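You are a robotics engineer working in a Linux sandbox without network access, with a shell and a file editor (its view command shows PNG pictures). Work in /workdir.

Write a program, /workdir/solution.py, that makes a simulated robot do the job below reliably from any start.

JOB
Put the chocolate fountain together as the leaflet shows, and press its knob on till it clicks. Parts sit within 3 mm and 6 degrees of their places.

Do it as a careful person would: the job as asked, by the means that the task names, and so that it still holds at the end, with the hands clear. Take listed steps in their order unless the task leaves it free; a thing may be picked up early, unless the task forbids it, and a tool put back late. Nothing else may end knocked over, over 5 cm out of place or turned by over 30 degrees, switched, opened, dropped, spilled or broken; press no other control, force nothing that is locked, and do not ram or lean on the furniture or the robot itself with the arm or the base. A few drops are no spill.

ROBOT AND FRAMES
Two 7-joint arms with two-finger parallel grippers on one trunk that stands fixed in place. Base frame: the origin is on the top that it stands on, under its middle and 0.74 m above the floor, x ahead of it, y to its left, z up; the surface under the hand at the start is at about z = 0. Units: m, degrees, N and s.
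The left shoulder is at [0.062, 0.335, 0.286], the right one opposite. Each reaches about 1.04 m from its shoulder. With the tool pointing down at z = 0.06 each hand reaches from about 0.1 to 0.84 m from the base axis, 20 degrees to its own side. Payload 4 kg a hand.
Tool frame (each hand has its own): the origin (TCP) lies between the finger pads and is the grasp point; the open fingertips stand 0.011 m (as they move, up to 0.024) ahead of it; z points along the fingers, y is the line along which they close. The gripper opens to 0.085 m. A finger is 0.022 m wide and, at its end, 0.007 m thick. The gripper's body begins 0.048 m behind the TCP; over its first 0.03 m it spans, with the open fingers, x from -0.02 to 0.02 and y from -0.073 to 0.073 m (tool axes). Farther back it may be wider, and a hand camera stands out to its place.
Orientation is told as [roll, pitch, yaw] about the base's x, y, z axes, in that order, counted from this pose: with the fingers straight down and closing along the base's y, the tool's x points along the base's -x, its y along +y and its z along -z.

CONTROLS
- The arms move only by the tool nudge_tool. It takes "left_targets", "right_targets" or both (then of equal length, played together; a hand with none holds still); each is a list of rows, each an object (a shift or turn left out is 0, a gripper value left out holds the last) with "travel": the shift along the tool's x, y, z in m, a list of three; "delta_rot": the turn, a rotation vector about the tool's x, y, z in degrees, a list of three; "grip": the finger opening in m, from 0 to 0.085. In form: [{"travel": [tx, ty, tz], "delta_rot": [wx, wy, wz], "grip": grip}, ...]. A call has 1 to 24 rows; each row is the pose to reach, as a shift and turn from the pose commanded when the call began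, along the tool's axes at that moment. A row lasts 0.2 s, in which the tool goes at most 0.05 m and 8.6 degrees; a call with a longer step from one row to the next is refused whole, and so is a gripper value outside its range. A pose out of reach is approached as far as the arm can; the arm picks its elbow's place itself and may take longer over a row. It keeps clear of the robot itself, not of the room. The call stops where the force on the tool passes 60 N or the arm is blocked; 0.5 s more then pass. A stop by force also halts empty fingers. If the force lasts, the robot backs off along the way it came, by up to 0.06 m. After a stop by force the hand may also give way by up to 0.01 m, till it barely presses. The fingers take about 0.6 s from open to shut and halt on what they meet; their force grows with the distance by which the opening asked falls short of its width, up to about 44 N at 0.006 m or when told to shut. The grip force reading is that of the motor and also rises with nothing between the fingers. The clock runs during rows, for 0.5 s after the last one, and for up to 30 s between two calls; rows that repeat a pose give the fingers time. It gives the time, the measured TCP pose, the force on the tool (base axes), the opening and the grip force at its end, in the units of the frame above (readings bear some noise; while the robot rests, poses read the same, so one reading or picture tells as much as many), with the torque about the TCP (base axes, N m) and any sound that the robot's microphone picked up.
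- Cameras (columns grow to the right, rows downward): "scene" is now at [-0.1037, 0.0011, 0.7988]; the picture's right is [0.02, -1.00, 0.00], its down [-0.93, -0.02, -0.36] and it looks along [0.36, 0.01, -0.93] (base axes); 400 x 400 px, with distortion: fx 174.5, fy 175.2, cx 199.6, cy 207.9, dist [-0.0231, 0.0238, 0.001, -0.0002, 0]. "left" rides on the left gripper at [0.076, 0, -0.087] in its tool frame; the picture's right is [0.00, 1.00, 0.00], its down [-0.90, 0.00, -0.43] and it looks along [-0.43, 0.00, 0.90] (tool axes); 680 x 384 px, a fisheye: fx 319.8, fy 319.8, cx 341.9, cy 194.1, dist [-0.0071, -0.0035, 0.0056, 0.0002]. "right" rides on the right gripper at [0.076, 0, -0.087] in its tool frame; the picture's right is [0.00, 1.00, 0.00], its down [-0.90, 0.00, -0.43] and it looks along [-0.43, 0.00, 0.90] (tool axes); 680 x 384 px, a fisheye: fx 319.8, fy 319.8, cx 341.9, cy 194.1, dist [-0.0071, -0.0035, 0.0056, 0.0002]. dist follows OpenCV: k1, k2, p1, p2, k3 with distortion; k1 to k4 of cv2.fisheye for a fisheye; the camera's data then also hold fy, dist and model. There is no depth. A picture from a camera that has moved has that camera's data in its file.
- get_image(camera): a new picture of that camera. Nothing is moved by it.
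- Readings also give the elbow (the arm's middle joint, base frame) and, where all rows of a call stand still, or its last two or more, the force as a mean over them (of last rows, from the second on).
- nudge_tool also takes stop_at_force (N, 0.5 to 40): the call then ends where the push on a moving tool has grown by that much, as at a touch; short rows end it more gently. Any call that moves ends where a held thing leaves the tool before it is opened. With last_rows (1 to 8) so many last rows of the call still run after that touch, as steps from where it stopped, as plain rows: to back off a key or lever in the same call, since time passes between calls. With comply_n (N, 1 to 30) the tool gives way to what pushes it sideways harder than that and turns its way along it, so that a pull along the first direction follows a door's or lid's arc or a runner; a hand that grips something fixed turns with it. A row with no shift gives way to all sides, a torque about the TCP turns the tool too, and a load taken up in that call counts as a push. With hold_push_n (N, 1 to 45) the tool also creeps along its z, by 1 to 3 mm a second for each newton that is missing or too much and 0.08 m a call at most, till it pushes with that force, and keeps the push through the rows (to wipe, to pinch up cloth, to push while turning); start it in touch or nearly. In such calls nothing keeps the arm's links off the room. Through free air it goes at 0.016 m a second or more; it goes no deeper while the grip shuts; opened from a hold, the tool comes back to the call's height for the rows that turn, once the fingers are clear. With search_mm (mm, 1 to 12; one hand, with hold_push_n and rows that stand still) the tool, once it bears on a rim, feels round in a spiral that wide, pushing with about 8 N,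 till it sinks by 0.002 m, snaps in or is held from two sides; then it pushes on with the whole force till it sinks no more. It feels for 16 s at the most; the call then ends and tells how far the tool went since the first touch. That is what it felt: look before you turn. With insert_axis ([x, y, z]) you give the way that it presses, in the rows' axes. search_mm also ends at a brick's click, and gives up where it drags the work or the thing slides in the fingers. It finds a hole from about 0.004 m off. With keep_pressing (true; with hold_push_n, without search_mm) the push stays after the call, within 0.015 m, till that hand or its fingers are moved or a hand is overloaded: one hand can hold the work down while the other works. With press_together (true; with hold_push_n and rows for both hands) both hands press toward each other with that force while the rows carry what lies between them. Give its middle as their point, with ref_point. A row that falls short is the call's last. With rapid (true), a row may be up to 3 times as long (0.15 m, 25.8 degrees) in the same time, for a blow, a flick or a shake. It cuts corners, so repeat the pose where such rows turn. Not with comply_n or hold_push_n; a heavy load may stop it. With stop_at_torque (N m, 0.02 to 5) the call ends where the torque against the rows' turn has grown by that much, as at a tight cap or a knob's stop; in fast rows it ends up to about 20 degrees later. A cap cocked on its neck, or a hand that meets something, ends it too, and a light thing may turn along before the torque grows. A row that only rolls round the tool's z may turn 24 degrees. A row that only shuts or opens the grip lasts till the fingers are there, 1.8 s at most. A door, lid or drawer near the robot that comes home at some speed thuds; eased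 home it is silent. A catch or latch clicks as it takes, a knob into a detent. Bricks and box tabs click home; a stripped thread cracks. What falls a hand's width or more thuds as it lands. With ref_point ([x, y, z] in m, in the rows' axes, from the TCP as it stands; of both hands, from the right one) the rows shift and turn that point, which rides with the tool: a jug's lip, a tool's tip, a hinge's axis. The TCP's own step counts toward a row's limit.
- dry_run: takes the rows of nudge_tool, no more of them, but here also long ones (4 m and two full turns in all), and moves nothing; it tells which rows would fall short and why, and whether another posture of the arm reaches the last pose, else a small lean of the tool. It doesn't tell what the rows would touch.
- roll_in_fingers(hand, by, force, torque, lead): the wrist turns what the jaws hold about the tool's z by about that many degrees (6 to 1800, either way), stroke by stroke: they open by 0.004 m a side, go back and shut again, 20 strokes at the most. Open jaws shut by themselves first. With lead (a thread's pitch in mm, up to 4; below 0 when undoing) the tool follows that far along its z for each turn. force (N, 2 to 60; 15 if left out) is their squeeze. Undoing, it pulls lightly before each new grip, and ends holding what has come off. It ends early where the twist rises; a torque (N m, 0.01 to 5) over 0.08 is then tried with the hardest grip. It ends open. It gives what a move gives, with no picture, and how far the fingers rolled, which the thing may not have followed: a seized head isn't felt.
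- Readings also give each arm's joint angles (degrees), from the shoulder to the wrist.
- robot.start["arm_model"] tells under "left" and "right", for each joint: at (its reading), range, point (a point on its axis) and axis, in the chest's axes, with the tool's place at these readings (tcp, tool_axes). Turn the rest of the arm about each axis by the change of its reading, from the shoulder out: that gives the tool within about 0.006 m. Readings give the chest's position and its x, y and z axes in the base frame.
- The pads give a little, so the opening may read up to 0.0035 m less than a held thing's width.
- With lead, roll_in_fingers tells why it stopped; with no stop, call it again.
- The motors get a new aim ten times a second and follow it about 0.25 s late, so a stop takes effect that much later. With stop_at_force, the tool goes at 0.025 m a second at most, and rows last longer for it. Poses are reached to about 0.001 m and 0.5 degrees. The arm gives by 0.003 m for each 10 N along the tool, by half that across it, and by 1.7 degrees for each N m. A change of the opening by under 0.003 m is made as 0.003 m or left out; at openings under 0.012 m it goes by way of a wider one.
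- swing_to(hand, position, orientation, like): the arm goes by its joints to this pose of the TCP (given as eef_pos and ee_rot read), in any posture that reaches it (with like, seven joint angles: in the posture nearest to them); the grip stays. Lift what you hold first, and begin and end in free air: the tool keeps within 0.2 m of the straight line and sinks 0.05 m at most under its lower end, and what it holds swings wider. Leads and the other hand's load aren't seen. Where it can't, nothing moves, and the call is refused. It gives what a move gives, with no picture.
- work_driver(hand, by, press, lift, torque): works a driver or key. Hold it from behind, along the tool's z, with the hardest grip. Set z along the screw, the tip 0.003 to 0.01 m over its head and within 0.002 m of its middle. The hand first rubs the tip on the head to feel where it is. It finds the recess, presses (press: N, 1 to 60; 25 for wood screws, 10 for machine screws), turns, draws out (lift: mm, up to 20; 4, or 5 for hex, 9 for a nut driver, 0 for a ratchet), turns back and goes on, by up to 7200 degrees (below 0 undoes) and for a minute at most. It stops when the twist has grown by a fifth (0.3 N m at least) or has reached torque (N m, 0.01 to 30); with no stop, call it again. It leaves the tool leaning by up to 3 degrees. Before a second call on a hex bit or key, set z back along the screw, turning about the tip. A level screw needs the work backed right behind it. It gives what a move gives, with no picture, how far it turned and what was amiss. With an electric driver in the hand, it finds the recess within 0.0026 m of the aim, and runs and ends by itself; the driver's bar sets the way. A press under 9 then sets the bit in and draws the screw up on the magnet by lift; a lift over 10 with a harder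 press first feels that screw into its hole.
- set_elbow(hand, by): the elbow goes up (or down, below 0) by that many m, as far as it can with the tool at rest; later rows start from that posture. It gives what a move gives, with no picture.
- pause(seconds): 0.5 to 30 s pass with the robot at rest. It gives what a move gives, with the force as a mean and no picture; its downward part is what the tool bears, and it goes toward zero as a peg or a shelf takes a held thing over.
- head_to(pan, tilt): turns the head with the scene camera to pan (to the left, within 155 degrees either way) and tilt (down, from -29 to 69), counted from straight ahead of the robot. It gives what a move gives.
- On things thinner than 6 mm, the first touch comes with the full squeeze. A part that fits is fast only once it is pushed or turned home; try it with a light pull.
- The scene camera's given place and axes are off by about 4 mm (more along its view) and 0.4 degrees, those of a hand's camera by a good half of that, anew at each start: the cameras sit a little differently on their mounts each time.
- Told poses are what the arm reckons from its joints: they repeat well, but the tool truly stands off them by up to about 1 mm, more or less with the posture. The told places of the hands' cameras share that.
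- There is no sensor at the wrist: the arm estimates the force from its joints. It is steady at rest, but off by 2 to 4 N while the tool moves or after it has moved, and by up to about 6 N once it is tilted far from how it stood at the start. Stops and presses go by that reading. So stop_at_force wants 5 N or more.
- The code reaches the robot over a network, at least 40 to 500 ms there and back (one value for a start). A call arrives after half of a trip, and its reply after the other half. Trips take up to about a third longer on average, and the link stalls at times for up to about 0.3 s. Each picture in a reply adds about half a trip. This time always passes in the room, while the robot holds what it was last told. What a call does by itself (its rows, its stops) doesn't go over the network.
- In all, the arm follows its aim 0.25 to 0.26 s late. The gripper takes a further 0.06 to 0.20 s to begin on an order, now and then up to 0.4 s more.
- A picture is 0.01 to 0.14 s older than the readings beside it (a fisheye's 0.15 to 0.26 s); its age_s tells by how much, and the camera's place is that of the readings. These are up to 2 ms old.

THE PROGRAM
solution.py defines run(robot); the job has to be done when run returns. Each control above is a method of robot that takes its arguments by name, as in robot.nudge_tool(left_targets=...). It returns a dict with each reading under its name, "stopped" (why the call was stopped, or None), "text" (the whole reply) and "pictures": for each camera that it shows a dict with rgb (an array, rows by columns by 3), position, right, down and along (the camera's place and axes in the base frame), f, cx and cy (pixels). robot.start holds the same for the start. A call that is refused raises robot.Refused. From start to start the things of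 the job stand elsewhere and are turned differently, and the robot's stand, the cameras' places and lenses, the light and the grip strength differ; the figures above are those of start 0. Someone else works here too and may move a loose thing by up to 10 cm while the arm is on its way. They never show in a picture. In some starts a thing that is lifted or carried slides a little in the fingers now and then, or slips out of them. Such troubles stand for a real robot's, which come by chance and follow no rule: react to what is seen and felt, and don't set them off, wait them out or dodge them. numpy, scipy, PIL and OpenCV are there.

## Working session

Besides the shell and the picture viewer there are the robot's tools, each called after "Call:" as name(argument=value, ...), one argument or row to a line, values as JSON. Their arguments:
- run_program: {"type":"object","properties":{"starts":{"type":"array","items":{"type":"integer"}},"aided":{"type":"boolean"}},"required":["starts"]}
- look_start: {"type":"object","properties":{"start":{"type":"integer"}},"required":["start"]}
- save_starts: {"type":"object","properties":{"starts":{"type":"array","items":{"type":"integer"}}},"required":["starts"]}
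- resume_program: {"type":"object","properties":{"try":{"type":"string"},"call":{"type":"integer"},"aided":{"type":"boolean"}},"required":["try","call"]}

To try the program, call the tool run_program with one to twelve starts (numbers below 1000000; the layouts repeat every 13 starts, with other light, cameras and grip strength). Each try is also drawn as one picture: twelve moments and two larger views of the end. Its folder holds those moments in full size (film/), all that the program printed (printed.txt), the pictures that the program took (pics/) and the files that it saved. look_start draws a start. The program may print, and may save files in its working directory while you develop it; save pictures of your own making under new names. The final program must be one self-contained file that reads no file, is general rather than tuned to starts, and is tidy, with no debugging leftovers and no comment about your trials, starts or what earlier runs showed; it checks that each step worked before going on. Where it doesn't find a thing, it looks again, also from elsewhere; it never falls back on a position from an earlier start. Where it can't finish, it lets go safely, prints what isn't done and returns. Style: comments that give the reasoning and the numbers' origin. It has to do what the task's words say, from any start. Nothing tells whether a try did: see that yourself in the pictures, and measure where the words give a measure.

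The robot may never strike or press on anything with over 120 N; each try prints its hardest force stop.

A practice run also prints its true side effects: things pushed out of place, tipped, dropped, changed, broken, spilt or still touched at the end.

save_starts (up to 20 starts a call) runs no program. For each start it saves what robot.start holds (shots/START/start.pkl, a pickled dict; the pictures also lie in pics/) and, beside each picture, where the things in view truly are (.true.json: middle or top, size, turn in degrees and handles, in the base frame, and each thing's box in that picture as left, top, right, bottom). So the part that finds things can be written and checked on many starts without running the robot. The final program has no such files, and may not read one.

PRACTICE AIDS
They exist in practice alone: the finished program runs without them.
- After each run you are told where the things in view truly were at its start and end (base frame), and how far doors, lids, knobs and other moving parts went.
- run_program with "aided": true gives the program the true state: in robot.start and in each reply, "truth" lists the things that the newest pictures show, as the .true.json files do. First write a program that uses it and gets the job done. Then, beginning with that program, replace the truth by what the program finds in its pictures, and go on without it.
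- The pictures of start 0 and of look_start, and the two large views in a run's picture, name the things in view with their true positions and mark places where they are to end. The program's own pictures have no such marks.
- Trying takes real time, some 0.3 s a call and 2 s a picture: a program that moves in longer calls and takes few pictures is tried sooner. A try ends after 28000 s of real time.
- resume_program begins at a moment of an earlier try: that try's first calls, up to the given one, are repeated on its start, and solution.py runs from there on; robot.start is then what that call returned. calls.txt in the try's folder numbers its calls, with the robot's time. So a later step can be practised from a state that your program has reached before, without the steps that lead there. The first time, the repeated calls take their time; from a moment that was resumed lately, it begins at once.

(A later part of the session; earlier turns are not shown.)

```bash
cd /workdir; cat dev/p_head.py dev/p_parts.py dev/p_job.py
```

```text
"""Puts the chocolate fountain together as its leaflet shows."""
import copy
import itertools
from dataclasses import dataclass

import cv2
import numpy as np
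from scipy.optimize import least_squares
from scipy.spatial.transform import Rotation



# ---------------------------------------------------------------------------
# The parts. All are bodies of revolution and go on the way up that they stand.
# Sizes are in mm, heights over the part's own foot, read off close pictures.
# ---------------------------------------------------------------------------

@dataclass
class Mark:
    """What shows of a part at one height: edges that are circles of these radii,
    or with `tone` a disc (first radius) that stands out from a ring round it."""
    height: float
    radii: tuple
    tone: object = None
    near_half: bool = False     # the part itself hides the far half


@dataclass(eq=False)
class Part:
    name: str
    body: list              # upright tubes (outer radius, top, inner radius) that enclose it
    marks: list
    width: float = 0.0      # its width where it is gripped
    low: float = 0.0        # how far down the fingers reach on it
    grip: float = 0.0       # the opening to ask for; 0 squeezes with all force
    foot: float = 0.0       # a long part's radius at its foot
    at: np.ndarray = None   # where its foot is (m), once it has been found

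    def __post_init__(self):
        self.body = np.array(self.body) / 1000
        self.width, self.low, self.grip = self.width / 1000, self.low / 1000, self.grip / 1000
        self.radius, self.height, _ = self.body.max(0)
        self.hull = np.concatenate([ring_points(outer, [0, top]) for outer, top, _ in self.body])
        self.opening = max(self.width + 0.016, 0.04)

    def fills(self, opening):
        """Whether the fingers stand as they do on this part; the pads give by up to 3.5 mm."""
        return max(self.width - 0.0035, self.grip + 0.0007) < opening < self.width + 0.002

    def tubes(self):
        return np.array([[*self.at[:2], outer, self.at[2] + top, inner] for outer, top, inner in self.body])

    def grasp(self, foot, bearing, lean):
        """The hand's pose when it holds the part with its foot there. The axis
        crosses the pads 11.5 mm behind their tips, and the pads' lower corners
        (11 mm off their middle line) come down to `low`."""
        bearing, lean = np.broadcast_arrays(bearing, float(lean))
        angle = np.radians(np.abs(lean))[..., None]
        crossing = foot + (self.low + 0.011 * np.sin(angle) + 0.0115 * np.cos(angle)) * UP
        tcp = crossing - (fingertip(self.width) - 0.0115) * attitude(bearing, lean)[..., 2]
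        return np.concatenate([tcp, bearing[..., None], lean[..., None]], -1)


def whiteness(image):
    """High for white plastic, and about equally low for bright but yellow wood and for slate."""
    return 2.5 * image[..., 2] - 1.5 * image[..., 0]


def coolness(image):
    """High for the slate that shows through a spacer, low for the brown spacer."""
    return image[..., 2] - image[..., 0]


def dark_warmth(image):
    """The knob is as dark as the slate boards but less blue. What is brighter
    than half the picture's white (0.67 below it, in the logarithm) doesn't count."""
    return np.clip(-3 * image[..., 0] - 2, 0, 1) * (1 + image[..., 0] - image[..., 2])


def fountain_parts():
    """All parts, the easiest to make out first."""
    def tier(size, radius, crease):
        return Part(size + ' tier', [(radius, 15, 0), (20.5, 36, 0)],
                    [Mark(0, (radius,)), Mark(13, (crease,)), Mark(35.8, (20.5, 16.4))], 41, 20)

    def spacer():
        return Part('spacer', [(20.5, 22, 0)], [Mark(22, (20.5, 17)), Mark(22, (15, 17.5, 20), coolness)], 41, 7)

    return [Part('base', [(76, 67, 0), (70, 80, 57), (12, 112, 0)],
                 [Mark(70, (68.5,)), Mark(80, (66, 60)), Mark(94.5, (11.3,))]),
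            Part('basin', [(88, 32, 64), (64, 4, 0), (21, 32, 0)],
                 [Mark(4, (65,)), Mark(29, (88,)), Mark(31.2, (85, 21, 16.8))], 42, 8),
            tier('large', 60, 45), tier('middle', 48, 37.8), tier('small', 36, 30.5), spacer(), spacer(), spacer(),
            Part('seal', [(22, 10, 0)], [Mark(10, (22, 12.4))], 44, 1.5, grip=41),
            Part('crown', [(28.5, 28, 0)], [Mark(15, (16,)), Mark(28, (28.2, 25.3))], 56.4, 12),
            Part('column', [(16, 170, 0)], [Mark(170, (16, 13.3))], 32, 145, foot=15.2),
            Part('auger', [(11, 190, 0)],
                 [Mark(189.7, (3.7,)), Mark(189.7, (3.3, 4.5, 8), whiteness),
                  Mark(130, (7, 11.5, 17), whiteness), Mark(50, (7, 11.5, 17), whiteness)], 8, 167, foot=9),
            Part('knob', [(11, 24, 0)], [Mark(23, (10, 11.5, 16), dark_warmth), Mark(22, (10.8,))], 22, 11)]


@dataclass
class Step:
    part: str
    seat: float     # the part's foot over the base's foot when it is on (m)
    leans: tuple    # leans of the hand that suit, the best first
    sight: str      # the part of the fountain to aim by


# The leaflet's order. To take a ring far down the column, the hand has to lean
# so far that its camera passes beside the column. The basin hides all that it
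# could be aimed by, but its hub is 5 mm wider all round than the base's boss.
STEPS = [Step('seal', 0.070, (-25, -15, -35, 0), 'base'),
         Step('basin', 0.080, (-25, -35, -15, 0), None),
         Step('auger', 0.094, (0, -15, -30), 'basin'),
         Step('column', 0.094, (0, -15, -30), 'basin'),
         Step('spacer', 0.112, (-56, -60), 'column'),
         Step('large tier', 0.122, (-56, -50), 'column'),
         Step('spacer', 0.158, (-50, -56), 'column'),
         Step('middle tier', 0.168, (-40, -50, -56), 'column'),
         Step('spacer', 0.204, (-40, -50, -56), 'column'),
         Step('small tier', 0.214, (-40, -30, -50), 'column'),
         Step('crown', 0.250, (-40, -30, -50), 'column'),
         Step('knob', 0.272, (-25, -35, -15, 0), 'auger')]


# ---------------------------------------------------------------------------
# The job
# ---------------------------------------------------------------------------

# Where the left hand looks from (the right one likewise on its side). Together
# the two see every place on the table's front from two sides or more.
VIEWPOINTS = np.array([[0.25, 0.43, 0.25, 270, -20], [0.26, 0.36, 0.25, 220, -20], [0.26, 0.27, 0.25, 250, -20],
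                       [0.28, 0.21, 0.25, 320, -20], [0.23, 0.08, 0.25, 270, -20]])
# How an empty hand gets back to free air from each stage of a route.
WAY_OUT = {ENTRY: [], LOOK: [ENTRY], PICK: [LOOK, ENTRY], LIFT: [LIFT, ENTRY], ACROSS: [ACROSS],
           GATE: [ACROSS], HOVER: [GATE, ACROSS], SEAT: [HOVER, GATE, ACROSS]}
# A part that has caught on a rim stands 10 mm or more over its seat; one that
# is home stops within 4 mm of it, even if it has slid in the fingers.
SEATED = 0.007
TRIES = 6


class Job:
    def __init__(self, robot):
        self.arms = [Arm(robot, 'left'), Arm(robot, 'right')]
        self.parts = fountain_parts()
        self.plan = Planner(self.arms, self.parts)

    def do(self):
        # A swing from the start pose could bring the forearm against the shelf.
        for arm in self.arms:
            arm.move(np.r_[0.27, arm.sign * max(arm.sign * arm.pose[1], 0.15), 0.30, arm.pose[3:]])
        self.survey(0)
        # The long parts wait on pegs, 26 mm high, which stay in the way once they are bare.
        pegs = [[*part.at[:2], 0.013, BOARD + 0.026, 0] for part in self.plan.loose() if part.foot]
        self.plan.pegs = np.reshape(pegs, (-1, 5))
        for step in STEPS:
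            for attempt in range(1, TRIES + 1):
                try:
                    self.install(step)
                    break
                except Surprise as what:
                    print(f'The {step.part} {what}.')
                    if attempt == TRIES:
                        raise Stuck(f'the {step.part} would not go on') from what
                    self.survey(attempt)

    def park(self, only=None):
        for arm in [only] if only else self.arms:
            away = np.linalg.norm(arm.position - arm.park[:3]) > 0.01
            if away and not arm.travel(self.plan.way(arm, arm.park, arm.parked)):
                raise Stuck(f'the {arm.side} arm has no clear way back')

    # -- finding everything

    def survey(self, attempt):
        """Looks the table over with both hands; on each new attempt from other places."""
        stack = self.plan.stack
        loose = [part for part in self.parts if part not in stack]
        self.park()
        for part in loose:
            part.at = None
        views = []
        for arm in self.arms:
            for pose in VIEWPOINTS + (0, 1, -1)[attempt % 3] * np.array([0.02, 0.02, 0, 15, 0]):
                if arm.travel(self.plan.way_near(arm, pose * [1, arm.sign, 1, arm.sign, 1])):
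                    views.append(View(arm, arm.look()))
            self.park(arm)
        if stack[0].at is None:
            self.plan.ground = map_ground(views)
            calibrate(self.arms, views, self.find(views, loose, 0.002))
        self.find(views, loose, 0.0007)

    def find(self, views, loose, slack):
        """Finds the fountain by its widest part, then the loose parts; returns all that were found."""
        stack, ground = self.plan.stack, self.plan.ground
        widest = max(stack, key=lambda part: part.radius)
        level = np.full(ground.shape, 0.0 if widest.at is None else widest.at[2])
        place, score = search(views, widest, level, [], slack)
        if widest.at is None and score < SEEN:
            raise Stuck('the base is nowhere to be seen')
        # The more is built on it, the less of it shows, so a known place is given up only for a far better one.
        if len(stack) == 1 or score > 1.5 * settle(views, widest.marks, widest.at, 0.002, slack)[1]:
            for part in stack:
                part.at = np.r_[place[:2], (place if part.at is None else part.at)[2]]
        found = list(stack)
        for part in loose:
            place, score = search(views, part, ground, found, slack)
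            part.at = place if score > SEEN else None
            if score > SEEN:
                found.append(part)
        return found

    # -- one step of the leaflet

    def install(self, step):
        route = self.plan.choose(step)
        for _ in range(4):
            if not route:
                self.bring(self.plan.detour(step), self.put_down)
                route = self.plan.choose(step)
        self.bring(route, lambda route: self.put_on(route, step))
        self.plan.stack.append(route.part)
        print(f'The {step.part} is on.')

    def bring(self, route, put):
        if not route:
            raise Surprise('is out of sight or of reach')
        try:
            self.take(route)
            self.carry(route, LIFT, ACROSS, GATE)
            put(route)
            route.arm.grip(route.part.opening)
            route.part.at = route.goal
        finally:
            self.withdraw(route)

    def take(self, route):
        """Brings the fingers round the part and shuts them. It may be moved at
        any time, so it is looked at on the way in, and the last stretch stops at a touch."""
        arm, part, poses = route.arm, route.part, route.poses

        def seen_off():
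            off = offset([View(arm, arm.look())], part.marks, part.at)
            if off is None or np.linalg.norm(off) > 0.004:
                raise Surprise('is no longer where it was')
            return off

        self.park(self.plan.other(arm))
        if not arm.travel(self.plan.way(arm, poses[ENTRY], route.joints)):
            raise Surprise('could not be reached')
        route.stage = LOOK
        arm.move(poses[LOOK], grip=part.opening)
        off = seen_off()
        poses[PICK:ACROSS, :3] += off
        part.at = part.at + off
        route.stage = PICK
        for back, options in ((0.035, {}), (0.0, {'step': 0.005, 'stop_at_force': 10})):
            if not arm.move(shifted(poses[PICK], -back * axes_of(poses[PICK])[:, 2]), **options):
                raise Surprise('was in the way of the fingers')
            # The auger's thin tip can't be made out close to the pads.
            if part.width > 0.01:
                seen_off()
        arm.grip(part.grip)
        if not part.fills(arm.width):
            raise Surprise('was not between the fingers')

    def carry(self, route, *stages):
        arm = route.arm
        for stage in stages:
            route.stage, pose = stage, route.poses[stage]
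            # The first 3 cm go slowly, to draw the part off its board or peg.
            legs = [(at_height(pose, arm.pose[2] + 0.03), 0.02), (pose, 0.04)] if stage == LIFT else [(pose, 0.04)]
            arrived = all(arm.move(goal, step) for goal, step in legs)
            if not route.part.fills(arm.width):
                raise Surprise('slipped out of the fingers')
            if not arrived:
                raise Surprise('was held up on its way')

    def aim(self, route, step):
        """Brings the part over the fountain. One camera sees both, so its own error drops out."""
        arm, part, poses = route.arm, route.part, route.poses
        hang = route.goal - poses[SEAT, :3]
        gate = View(arm, arm.look())
        for target in self.plan.stack:
            if target.name == step.sight:
                marks = [mark for mark in target.marks if target.at[2] + mark.height / 1000 > route.goal[2] - 0.02]
                off = offset([gate.without([arm.position + hang + part.hull])], marks, target.at)
                if off is None:
                    raise Surprise(f'found the {target.name} gone from its place')
                poses[HOVER:, :3] += off
        before = arm.position
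        self.carry(route, HOVER)
        # The part rides with the camera, so the two pictures show it against two backgrounds.
        gate.told_position += arm.position - before
        views = [gate, View(arm, arm.look())]
        if part.foot:
            # The auger's flights look much like its foot and score up to 0.35.
            off = offset(views, [Mark(0, (part.foot,), near_half=True)], arm.pose[:3] + hang, 0.015, least=0.35)
        else:
            off = offset(views, part.marks, arm.pose[:3] + hang)
        if off is None:
            return
        if part.foot:
            # A long part whose foot is off along the pads hangs askew: the hand leans to set it upright.
            askew = off @ heading(arm.pose[3])
            poses[HOVER:, 4] += np.degrees(askew / -hang[2])
            off = off - askew * heading(arm.pose[3])
        poses[HOVER:, :3] -= off
        self.carry(route, HOVER)

    @staticmethod
    def lower(arm, pose):
        """Lowers the held part till it rests; tells how far the hand stays over the pose."""
        arm.move(at_height(arm.pose, pose[2] - 0.015), step=0.004, stop_at_force=8)
        return arm.position[2] - pose[2]

    def set_down(self, route, stage):
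        """Lowers the part, feeling for the hole if it catches; tells whether it came to rest at the right height."""
        arm, part = route.arm, route.part
        route.stage = stage
        short = self.lower(arm, route.poses[stage])
        if short > SEATED and part.fills(arm.width):
            arm.feel_for_hole()
            short = self.lower(arm, route.poses[stage])
        return abs(short) < SEATED and part.fills(arm.width)

    @staticmethod
    def press(arm):
        """Presses the knob on, no harder than it takes; tells whether it has clicked."""
        for force in (16, 24, 32):
            if not arm.clicked:
                arm.move(shifted(arm.pose, -0.016 * UP), step=0.001, stop_at_force=force)
        return arm.clicked

    def put_on(self, route, step):
        arm, poses = route.arm, route.poses
        planned = poses.copy()
        for _ in range(3):
            poses[:], arm.clicked = planned, False
            self.aim(route, step)
            home = self.set_down(route, SEAT) and (step.part != 'knob' or self.press(arm))
            poses[HOVER] = at_height(arm.pose, poses[HOVER, 2])
            if home:
                return
            self.carry(route, HOVER, GATE)
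        raise Surprise('would not go home')

    def put_down(self, route):
        route.stage = SEAT
        self.lower(route.arm, route.poses[SEAT])

    def withdraw(self, route):
        """Takes the hand back to free air. A part that it still holds goes back to where it stood."""
        arm, part, poses = route.arm, route.part, route.poses
        if route.stage > PICK and part.fills(arm.width):
            for stage in range(max(route.stage - 1, LIFT), PICK, -1):
                arm.move(poses[stage])
            self.set_down(route, PICK)
        if route.stage >= PICK and arm.width < part.opening - 0.003:
            arm.grip(part.opening)
        for stage in WAY_OUT[route.stage]:
            arm.move(poses[stage])
        # A hand that has reached far across may have no way home but the one it came by.
        if route.stage >= ACROSS and not self.plan.way(arm, arm.park, arm.parked):
            arm.move(poses[LIFT])
            arm.move(poses[ENTRY])


def run(robot):
    job = Job(robot)
    for task in (job.do, job.park):
        try:
            task()
        except Stuck as why:
            left = [step.part for step in STEPS[len(job.plan.stack) - 1:]]
            print(f'Stopped, since {why}. Still to be put on: {", ".join(left) or "nothing"}.')
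```

```bash
cd /workdir; cat dev/p_motion.py
```

```text
UP = np.array([0.0, 0.0, 1.0])
FINGERS_DOWN = np.diag([-1.0, 1.0, -1.0])
CAMERA_IN_TOOL = np.array([0.076, 0.0, -0.087])
WIDE_OPEN = 0.085


class Surprise(Exception):
    """Things are not as they were seen, so the plan for this step no longer holds."""


class Stuck(Exception):
    """The job cannot go on."""


# ---------------------------------------------------------------------------
# Poses. A pose is [x, y, z, bearing, lean]. The bearing is the side on which
# the hand's camera stands (degrees from the base's x). The lean turns the hand
# about its closing line, so the pads stay parallel to an upright part; below 0
# the wrist leans away from the camera, which then stands over the part.
# ---------------------------------------------------------------------------

def heading(bearing):
    angle = np.radians(bearing)
    return np.stack([np.cos(angle), np.sin(angle), 0 * angle], -1)


def attitude(bearing, lean):
    """The tool's axes, as columns."""
    out = heading(bearing)
    lean = np.radians(lean)[..., None]
    x = np.cos(lean) * out - np.sin(lean) * UP
    z = -np.sin(lean) * out - np.cos(lean) * UP
    return np.stack([x, np.cross(z, x), z], -1)


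def axes_of(pose):
    return attitude(pose[..., 3], pose[..., 4])


def shifted(pose, by):
    return pose + np.concatenate([by, np.zeros(np.shape(by)[:-1] + (2,))], -1)


def at_height(pose, z):
    return shifted(pose, (z - pose[..., 2:3]) * UP)


def fingertip(width):
    """How far the tips stand ahead of the TCP: they swing on 0.057 m links."""
    return 0.0247 - 0.057 * (1 - np.sqrt(1 - (width / 0.114 - 0.087) ** 2))


def box_points(x, y, z, pitch=0.008):
    """Points on the faces of a box given by three ranges."""
    ticks = [np.linspace(a, b, 1 + int(np.ceil(abs(b - a) / pitch))) for a, b in (x, y, z)]
    grid = np.stack(np.meshgrid(*ticks, indexing='ij'), -1)
    skin = np.ones(grid.shape[:3], bool)
    skin[1:-1, 1:-1, 1:-1] = False
    return grid[skin]


def ring_points(radius, heights, count=20):
    ring = radius * heading(np.arange(count) * 360.0 / count)
    return np.concatenate([ring + z * UP for z in heights])


def finger_boxes(width):
    """Pad, finger and links of both fingers, and the body, as ranges in the tool frame."""
    tip, half = fingertip(width), width / 2
    one = [((-0.011, 0.011), (half, half + 0.008), (tip - 0.022, tip)),
           ((-0.011, 0.011), (half, half + 0.014), (tip - 0.038, tip - 0.022)),
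           ((-0.016, 0.016), (half + 0.003, half + 0.030), (tip - 0.058, tip - 0.038)),
           ((-0.020, 0.020), (min(half, 0.02), 0.063 + 0.12 * width), (-0.048, tip - 0.058))]
    return one + [(x, (-y[1], -y[0]), z) for x, y, z in one] + [((-0.02, 0.02), (-0.073, 0.073), (-0.095, -0.048))]


def hand_points(width):
    """The hand's skin, with the housing on its back, the camera and its bracket
    as the other hand's camera sees them, and the wrist."""
    body = [((-0.062, -0.030), (-0.025, 0.025), (-0.126, -0.084)),
            ((0.062, 0.098), (-0.020, 0.020), (-0.120, -0.086)),
            ((0.036, 0.062), (-0.012, 0.012), (-0.130, -0.106))]
    return np.concatenate([box_points(*box) for box in finger_boxes(width) + body]
                          + [ring_points(0.042, np.arange(-0.2, -0.09, 0.015))])


# ---------------------------------------------------------------------------
# What the arms must keep clear of
# ---------------------------------------------------------------------------

# The furniture round the table, as boxes (low corner, high corner), read off
# the head camera's pictures: the wall, its shelves, the counter on the right,
# and the back of the table, where cloths lie.
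FURNITURE = np.array([[[0.650, -1, -1], [2, 1, 2]],
                      [[0.440, -0.5, 0.575], [2, 0.65, 2]],
                      [[0.050, -2, -1], [2, -0.515, 0.17]],
                      [[0.400, -1, -1], [2, 1, 0.08]]])
# The robot's own fixed parts, as upright tubes (x, y, outer radius, top, inner
# radius): the arms' feet and the head's mast with its bracket.
FIXTURES = np.array([[0.06, 0.33, 0.056, 0.2, 0], [0.06, -0.33, 0.056, 0.2, 0], [-0.045, 0, 0.05, 1.0, 0],
                     [0, 0, 0.055, 0.15, 0], [0.05, 0, 0.035, 0.135, 0]])
LINK_RADIUS = 0.055
# The table between the robot and the leaflet, as a grid, and the boards' thickness.
CELL = 0.0025
TABLE_X, TABLE_Y = np.arange(0.06, 0.41, CELL), np.arange(-0.5, 0.5, CELL)
BOARD = 0.01


def gap_to_tubes(points, tubes):
    x, y, z = np.ascontiguousarray(np.moveaxis(points, -1, 0), np.float32)
    gap = np.full(x.shape, 1, np.float32)
    for axis_x, axis_y, outer, top, inner in np.float32(tubes):
        off_axis = np.sqrt((x - axis_x) ** 2 + (y - axis_y) ** 2)
        gap = np.minimum(gap, np.maximum(np.maximum(off_axis - outer, inner - off_axis), z - top))
    return gap


def gap_to_room(points):
    x, y, z = np.ascontiguousarray(np.moveaxis(points, -1, 0), np.float32)
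    boxes = [np.sqrt(sum((along - along.clip(*ends)) ** 2 for along, ends in zip((x, y, z), box.T)))
             for box in np.float32(FURNITURE)]
    # The leaflet (0.42 m wide, 0.265 m high) leans back by 25 degrees at the
    # middle of the table's back; 3 cm all round allow for how it was put down.
    leaflet = np.maximum.reduce([0.91 * (0.39 - x) + 0.42 * z, np.abs(y) - 0.26, z - 0.28])
    return np.minimum.reduce(boxes + [leaflet])


def gap_to_all(points, tubes):
    return np.minimum(gap_to_tubes(points, np.concatenate([tubes, FIXTURES])), gap_to_room(points))


def hand_gap(poses, skin, tubes):
    """The least gap between the hand and everything else, for each pose."""
    return gap_to_all(poses[..., None, :3] + skin @ np.swapaxes(axes_of(poses), -1, -2), tubes).min(-1)


# ---------------------------------------------------------------------------
# One arm: its kinematics, and its moves
# ---------------------------------------------------------------------------

class Arm:
    SWIVELS = (-45.0, -30.0, -15.0, 0.0, 15.0, 30.0, 45.0)

    def __init__(self, robot, side):
        self.robot, self.side = robot, side
        self.sign = 1.0 if side == 'left' else -1.0
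        model = robot.start['arm_model'][side]
        chest = np.array(robot.start['chest position'])
        self.model_at = np.array(model['at'])
        self.limits = np.array(model['range']).T
        self.model_points = np.array(model['point']) + chest
        self.model_axes = np.array(model['axis'])
        self.model_axes /= np.linalg.norm(self.model_axes, axis=1)[:, None]
        self.model_tcp = np.array(model['tcp']) + chest
        self.model_tool = np.array(model['tool_axes']).T
        _, self.zero_tool, points, self.zero_axes = (a[0] for a in self.chain(np.zeros((1, 7))))
        self.shoulder = points[1]
        self.upper = points[3, 2] - points[1, 2]
        self.fore = points[5, 2] - points[3, 2]
        self.hand = np.linalg.norm(self.model_tcp - self.model_points[5])
        # Parked, the hand hangs over the table's own side, 0.1 m over the tallest part.
        self.park = np.array([0.24, 0.42 * self.sign, 0.30, 180 + 70 * self.sign, 0.0])
        self.parked = self.postures(self.park[None], np.zeros(1))[0]
        self.parked_outline = self.outline(self.parked)
        self.mount = np.zeros(6)
        self.clicked = False
        self.read(robot.start)
        self.aim_here()

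    # -- kinematics, each for many postures at once

    def chain(self, joints):
        """TCP, tool axes, and each joint's point and axis."""
        turn = np.broadcast_to(np.eye(3), (len(joints), 3, 3))
        shift = np.zeros((len(joints), 3))
        points, axes = [], []
        for k, (point, axis) in enumerate(zip(self.model_points, self.model_axes)):
            points.append(turn @ point + shift)
            axes.append(turn @ axis)
            angle = np.radians(joints[:, k] - self.model_at[k])
            turn = turn @ Rotation.from_rotvec(angle[:, None] * axis).as_matrix()
            shift = points[-1] - turn @ point
        return (turn @ self.model_tcp + shift, turn @ self.model_tool,
                np.stack(points, 1), np.stack(axes, 1))

    def follow(self, joints, poses, rounds=2):
        """The postures that reach the poses with the least joint motion, which
        is how the robot picks its elbow's place."""
        wanted = axes_of(poses)
        for _ in range(rounds):
            tcp, tool, points, axes = self.chain(joints)
            twist = 0.5 * np.cross(tool, wanted, axis=1).sum(2)
            miss = np.concatenate([poses[:, :3] - tcp, twist], 1)
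            slope = np.concatenate([np.cross(axes, tcp[:, None] - points), axes], 2)
            normal = np.swapaxes(slope, 1, 2) @ slope + 1e-5 * np.eye(6)
            step = (slope @ np.linalg.solve(normal, miss[..., None]))[..., 0]
            joints = joints + np.degrees(np.clip(step, -0.5, 0.5))
        return joints

    def postures(self, poses, swivels):
        """Postures for the poses, the elbow swung by so much from straight up."""
        tool = axes_of(poses)
        line = poses[:, :3] - self.hand * tool[:, :, 2] - self.shoulder
        span = np.linalg.norm(line, axis=1, keepdims=True)
        line = line / span
        span = np.clip(span, self.upper - self.fore + 0.01, self.upper + self.fore - 0.001)
        along = (self.upper ** 2 - self.fore ** 2 + span ** 2) / (2 * span)
        level = np.cross(UP, line)
        level /= np.linalg.norm(level, axis=1, keepdims=True) + 1e-9
        swivels = np.radians(swivels)[:, None]
        out = np.cos(swivels) * np.cross(line, level) + np.sin(swivels) * level
        elbow = along * line + np.sqrt(self.upper ** 2 - along ** 2) * out
        upper, fore = elbow / self.upper, (span * line - elbow) / self.fore
        hinge = np.cross(upper, fore)
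        hinge /= np.linalg.norm(hinge, axis=1, keepdims=True)
        upper_axes, fore_axes = (np.stack([np.cross(hinge, z), hinge, z], -1) for z in (upper, fore))
        first = self.zyz(upper_axes)
        leans_back = np.abs(first[:, 2]) > 90
        first[leans_back] = first[leans_back] * [1, -1, 1] + [180, 0, 180]
        bend = np.degrees(np.arccos((upper * fore).sum(1, keepdims=True)))
        last = self.zyz(np.swapaxes(fore_axes, 1, 2) @ tool @ self.zero_tool.T)
        joints = np.concatenate([first, bend, last], 1) * np.sign(self.zero_axes[:, 1:].sum(1))
        return self.follow((joints + 180) % 360 - 180, poses, 3)

    @staticmethod
    def zyz(turn):
        return np.degrees(np.stack([np.arctan2(turn[:, 1, 2], turn[:, 0, 2]),
                                    np.arccos(np.clip(turn[:, 2, 2], -1, 1)),
                                    np.arctan2(turn[:, 2, 1], -turn[:, 2, 0])], 1))

    def link_points(self, joints):
        """Points along the links, from the upper arm's middle to the gripper."""
        tcp, _, points, _ = self.chain(joints)
        shoulder, elbow, wrist = points[:, 1], points[:, 3], points[:, 5]
        spans = [(shoulder, elbow, (0.5, 0.75)), (elbow, wrist, (0, 0.2, 0.4, 0.6, 0.8)),
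                 (wrist, tcp, (0, 0.15, 0.3))]
        return np.stack([a + t * (b - a) for a, b, parts in spans for t in parts], 1), tcp

    def outline(self, joints):
        """Points along the links and the hand, for one posture."""
        links, tcp = self.link_points(joints[None])
        return np.concatenate([links[0], (links[0, -1] + tcp) / 2, tcp])

    def ease(self, joints, tubes, others, poses=None):
        """Rates postures: 1 with 5 cm round the links and 15 degrees to spare
        in every joint, 0 at 1 cm or 3 degrees, and below 0 if not to be used."""
        links, tcp = self.link_points(joints)
        apart = np.linalg.norm(links[:, :, None] - others, axis=-1).min(-1) - 1.5 * LINK_RADIUS
        gap = np.minimum(gap_to_all(links, tubes), apart).min(1) - LINK_RADIUS
        spare = np.minimum(joints - self.limits[0], self.limits[1] - joints).min(1)
        # A nearly straight elbow is as awkward as a joint at its stop.
        spare = np.minimum(spare, joints[:, 3] - 20)
        rating = np.minimum(np.minimum((gap - 0.01) / 0.04, (spare - 3) / 12), 1)
        if poses is not None:
            rating[np.linalg.norm(tcp - poses[:, :3], axis=1) > 0.005] = -1
        return rating

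    def ease_along(self, joints, path, tubes, others):
        """The worst rating on each of many paths (along the first axis)."""
        joints, ease = joints.copy(), np.ones(len(joints))
        for poses in path:
            alive = ease > 0
            if alive.any():
                joints[alive] = self.follow(joints[alive], poses[alive])
                ease[alive] = np.minimum(ease[alive], self.ease(joints[alive], tubes, others, poses[alive]))
        return ease

    # -- readings

    def read(self, reply):
        side = self.side
        self.clicked |= 'heard:' in reply['text'] and 'snap' in reply['text'].split('heard:')[-1]
        self.position = np.array(reply[side + '_eef_pos'])
        turn = Rotation.from_euler('xyz', reply[side + '_ee_rot'], degrees=True)
        self.axes = turn.as_matrix() @ FINGERS_DOWN
        self.force = np.array(reply[side + '_contact_force'])
        self.width = reply[side + '_gripper_width']
        self.squeeze = reply[side + '_gripper_force']
        self.joints = np.array(reply[side + '_joint angles'])
        self.stopped = reply['stopped']

    def aim_here(self):
        """Takes the measured pose as the commanded one, as the robot does after a stop."""
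        self.aim_position, self.aim_axes = self.position, self.axes
        bearing = np.degrees(np.arctan2(-self.axes[0, 1], self.axes[1, 1]) + np.pi)
        lean = np.degrees(np.arctan2(-self.axes[2, 0], -self.axes[2, 2]))
        self.pose = np.r_[self.position, bearing, lean]

    def aim_at(self, pose):
        self.pose, self.aim_position, self.aim_axes = pose, pose[:3], axes_of(pose)

    # -- moves. Rows count from the commanded pose, so that is kept track of:
    # counting from the measured one would add each move's error to the next.

    def move(self, goal, step=0.04, grip=None, **options):
        """Goes straight to a pose. Tells whether it got there without a stop."""
        start, way = self.pose, goal - self.pose
        way[3] = (way[3] + 180) % 360 - 180
        if np.allclose(way, 0) and grip is None:
            return True
        # 6 degrees a row stays under the 8.6 allowed and within half a turn a call.
        count = int(np.ceil(max(np.linalg.norm(way[:3]) / step, np.hypot(*way[3:]) / 6, 1)))
        path = start + np.linspace(0, 1, count + 1)[1:, None] * way
        for part in np.array_split(path, int(np.ceil(count / 24))):
            travel = (part[:, :3] - self.aim_position) @ self.aim_axes
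            turns = Rotation.from_matrix(self.aim_axes.T @ axes_of(part)).as_rotvec(degrees=True)
            rows = [{'travel': a.tolist(), 'delta_rot': b.tolist()} for a, b in zip(travel, turns)]
            if grip is not None:
                rows[0]['grip'] = float(grip)
            self.read(self.robot.nudge_tool(**{self.side + '_targets': rows}, **options))
            if self.stopped and "on the row's line" in self.stopped:
                done = (self.position - start[:3]) @ way[:3] / max(way[:3] @ way[:3], 1e-12)
                self.aim_at(start + done * way)
            elif self.stopped:
                self.aim_here()
            else:
                self.aim_at(part[-1])
            if self.stopped:
                return False
        return np.linalg.norm(self.position - goal[:3]) < 0.005

    def grip(self, width):
        rows = [{'travel': [0.0, 0.0, 0.0], 'grip': float(width)}]
        self.read(self.robot.nudge_tool(**{self.side + '_targets': rows}))

    def feel_for_hole(self):
        """Feels round with a held part that bears on a rim, till it sinks."""
        rows = [{'travel': [0.0, 0.0, 0.0]}] * 3
        self.read(self.robot.nudge_tool(**{self.side + '_targets': rows}, hold_push_n=8, search_mm=4,
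                                        insert_axis=(-UP @ self.aim_axes).tolist()))
        self.aim_here()

    def look(self):
        # A picture is up to 0.26 s older than its camera's told place, so the arm comes to rest first.
        self.read(self.robot.pause(seconds=0.5))
        return self.robot.get_image(camera=self.side)['pictures'][self.side]

    def swing(self, pose, joints):
        """Goes by the joints to a pose, in a given posture."""
        angles = Rotation.from_matrix(axes_of(pose) @ FINGERS_DOWN).as_euler('xyz', degrees=True)
        try:
            self.read(self.robot.swing_to(hand=self.side, position=pose[:3].tolist(),
                                          orientation=angles.tolist(), like=joints.tolist()))
        except self.robot.Refused:
            return False
        if self.stopped:
            self.aim_here()
        else:
            self.aim_at(pose)
        return not self.stopped

    def travel(self, way):
        """Follows a planned way; tells whether there was one and the hand got to its end."""
        return bool(way) and all(self.move(pose) if joints is None else self.swing(pose, joints)
                                 for pose, joints in way)
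```

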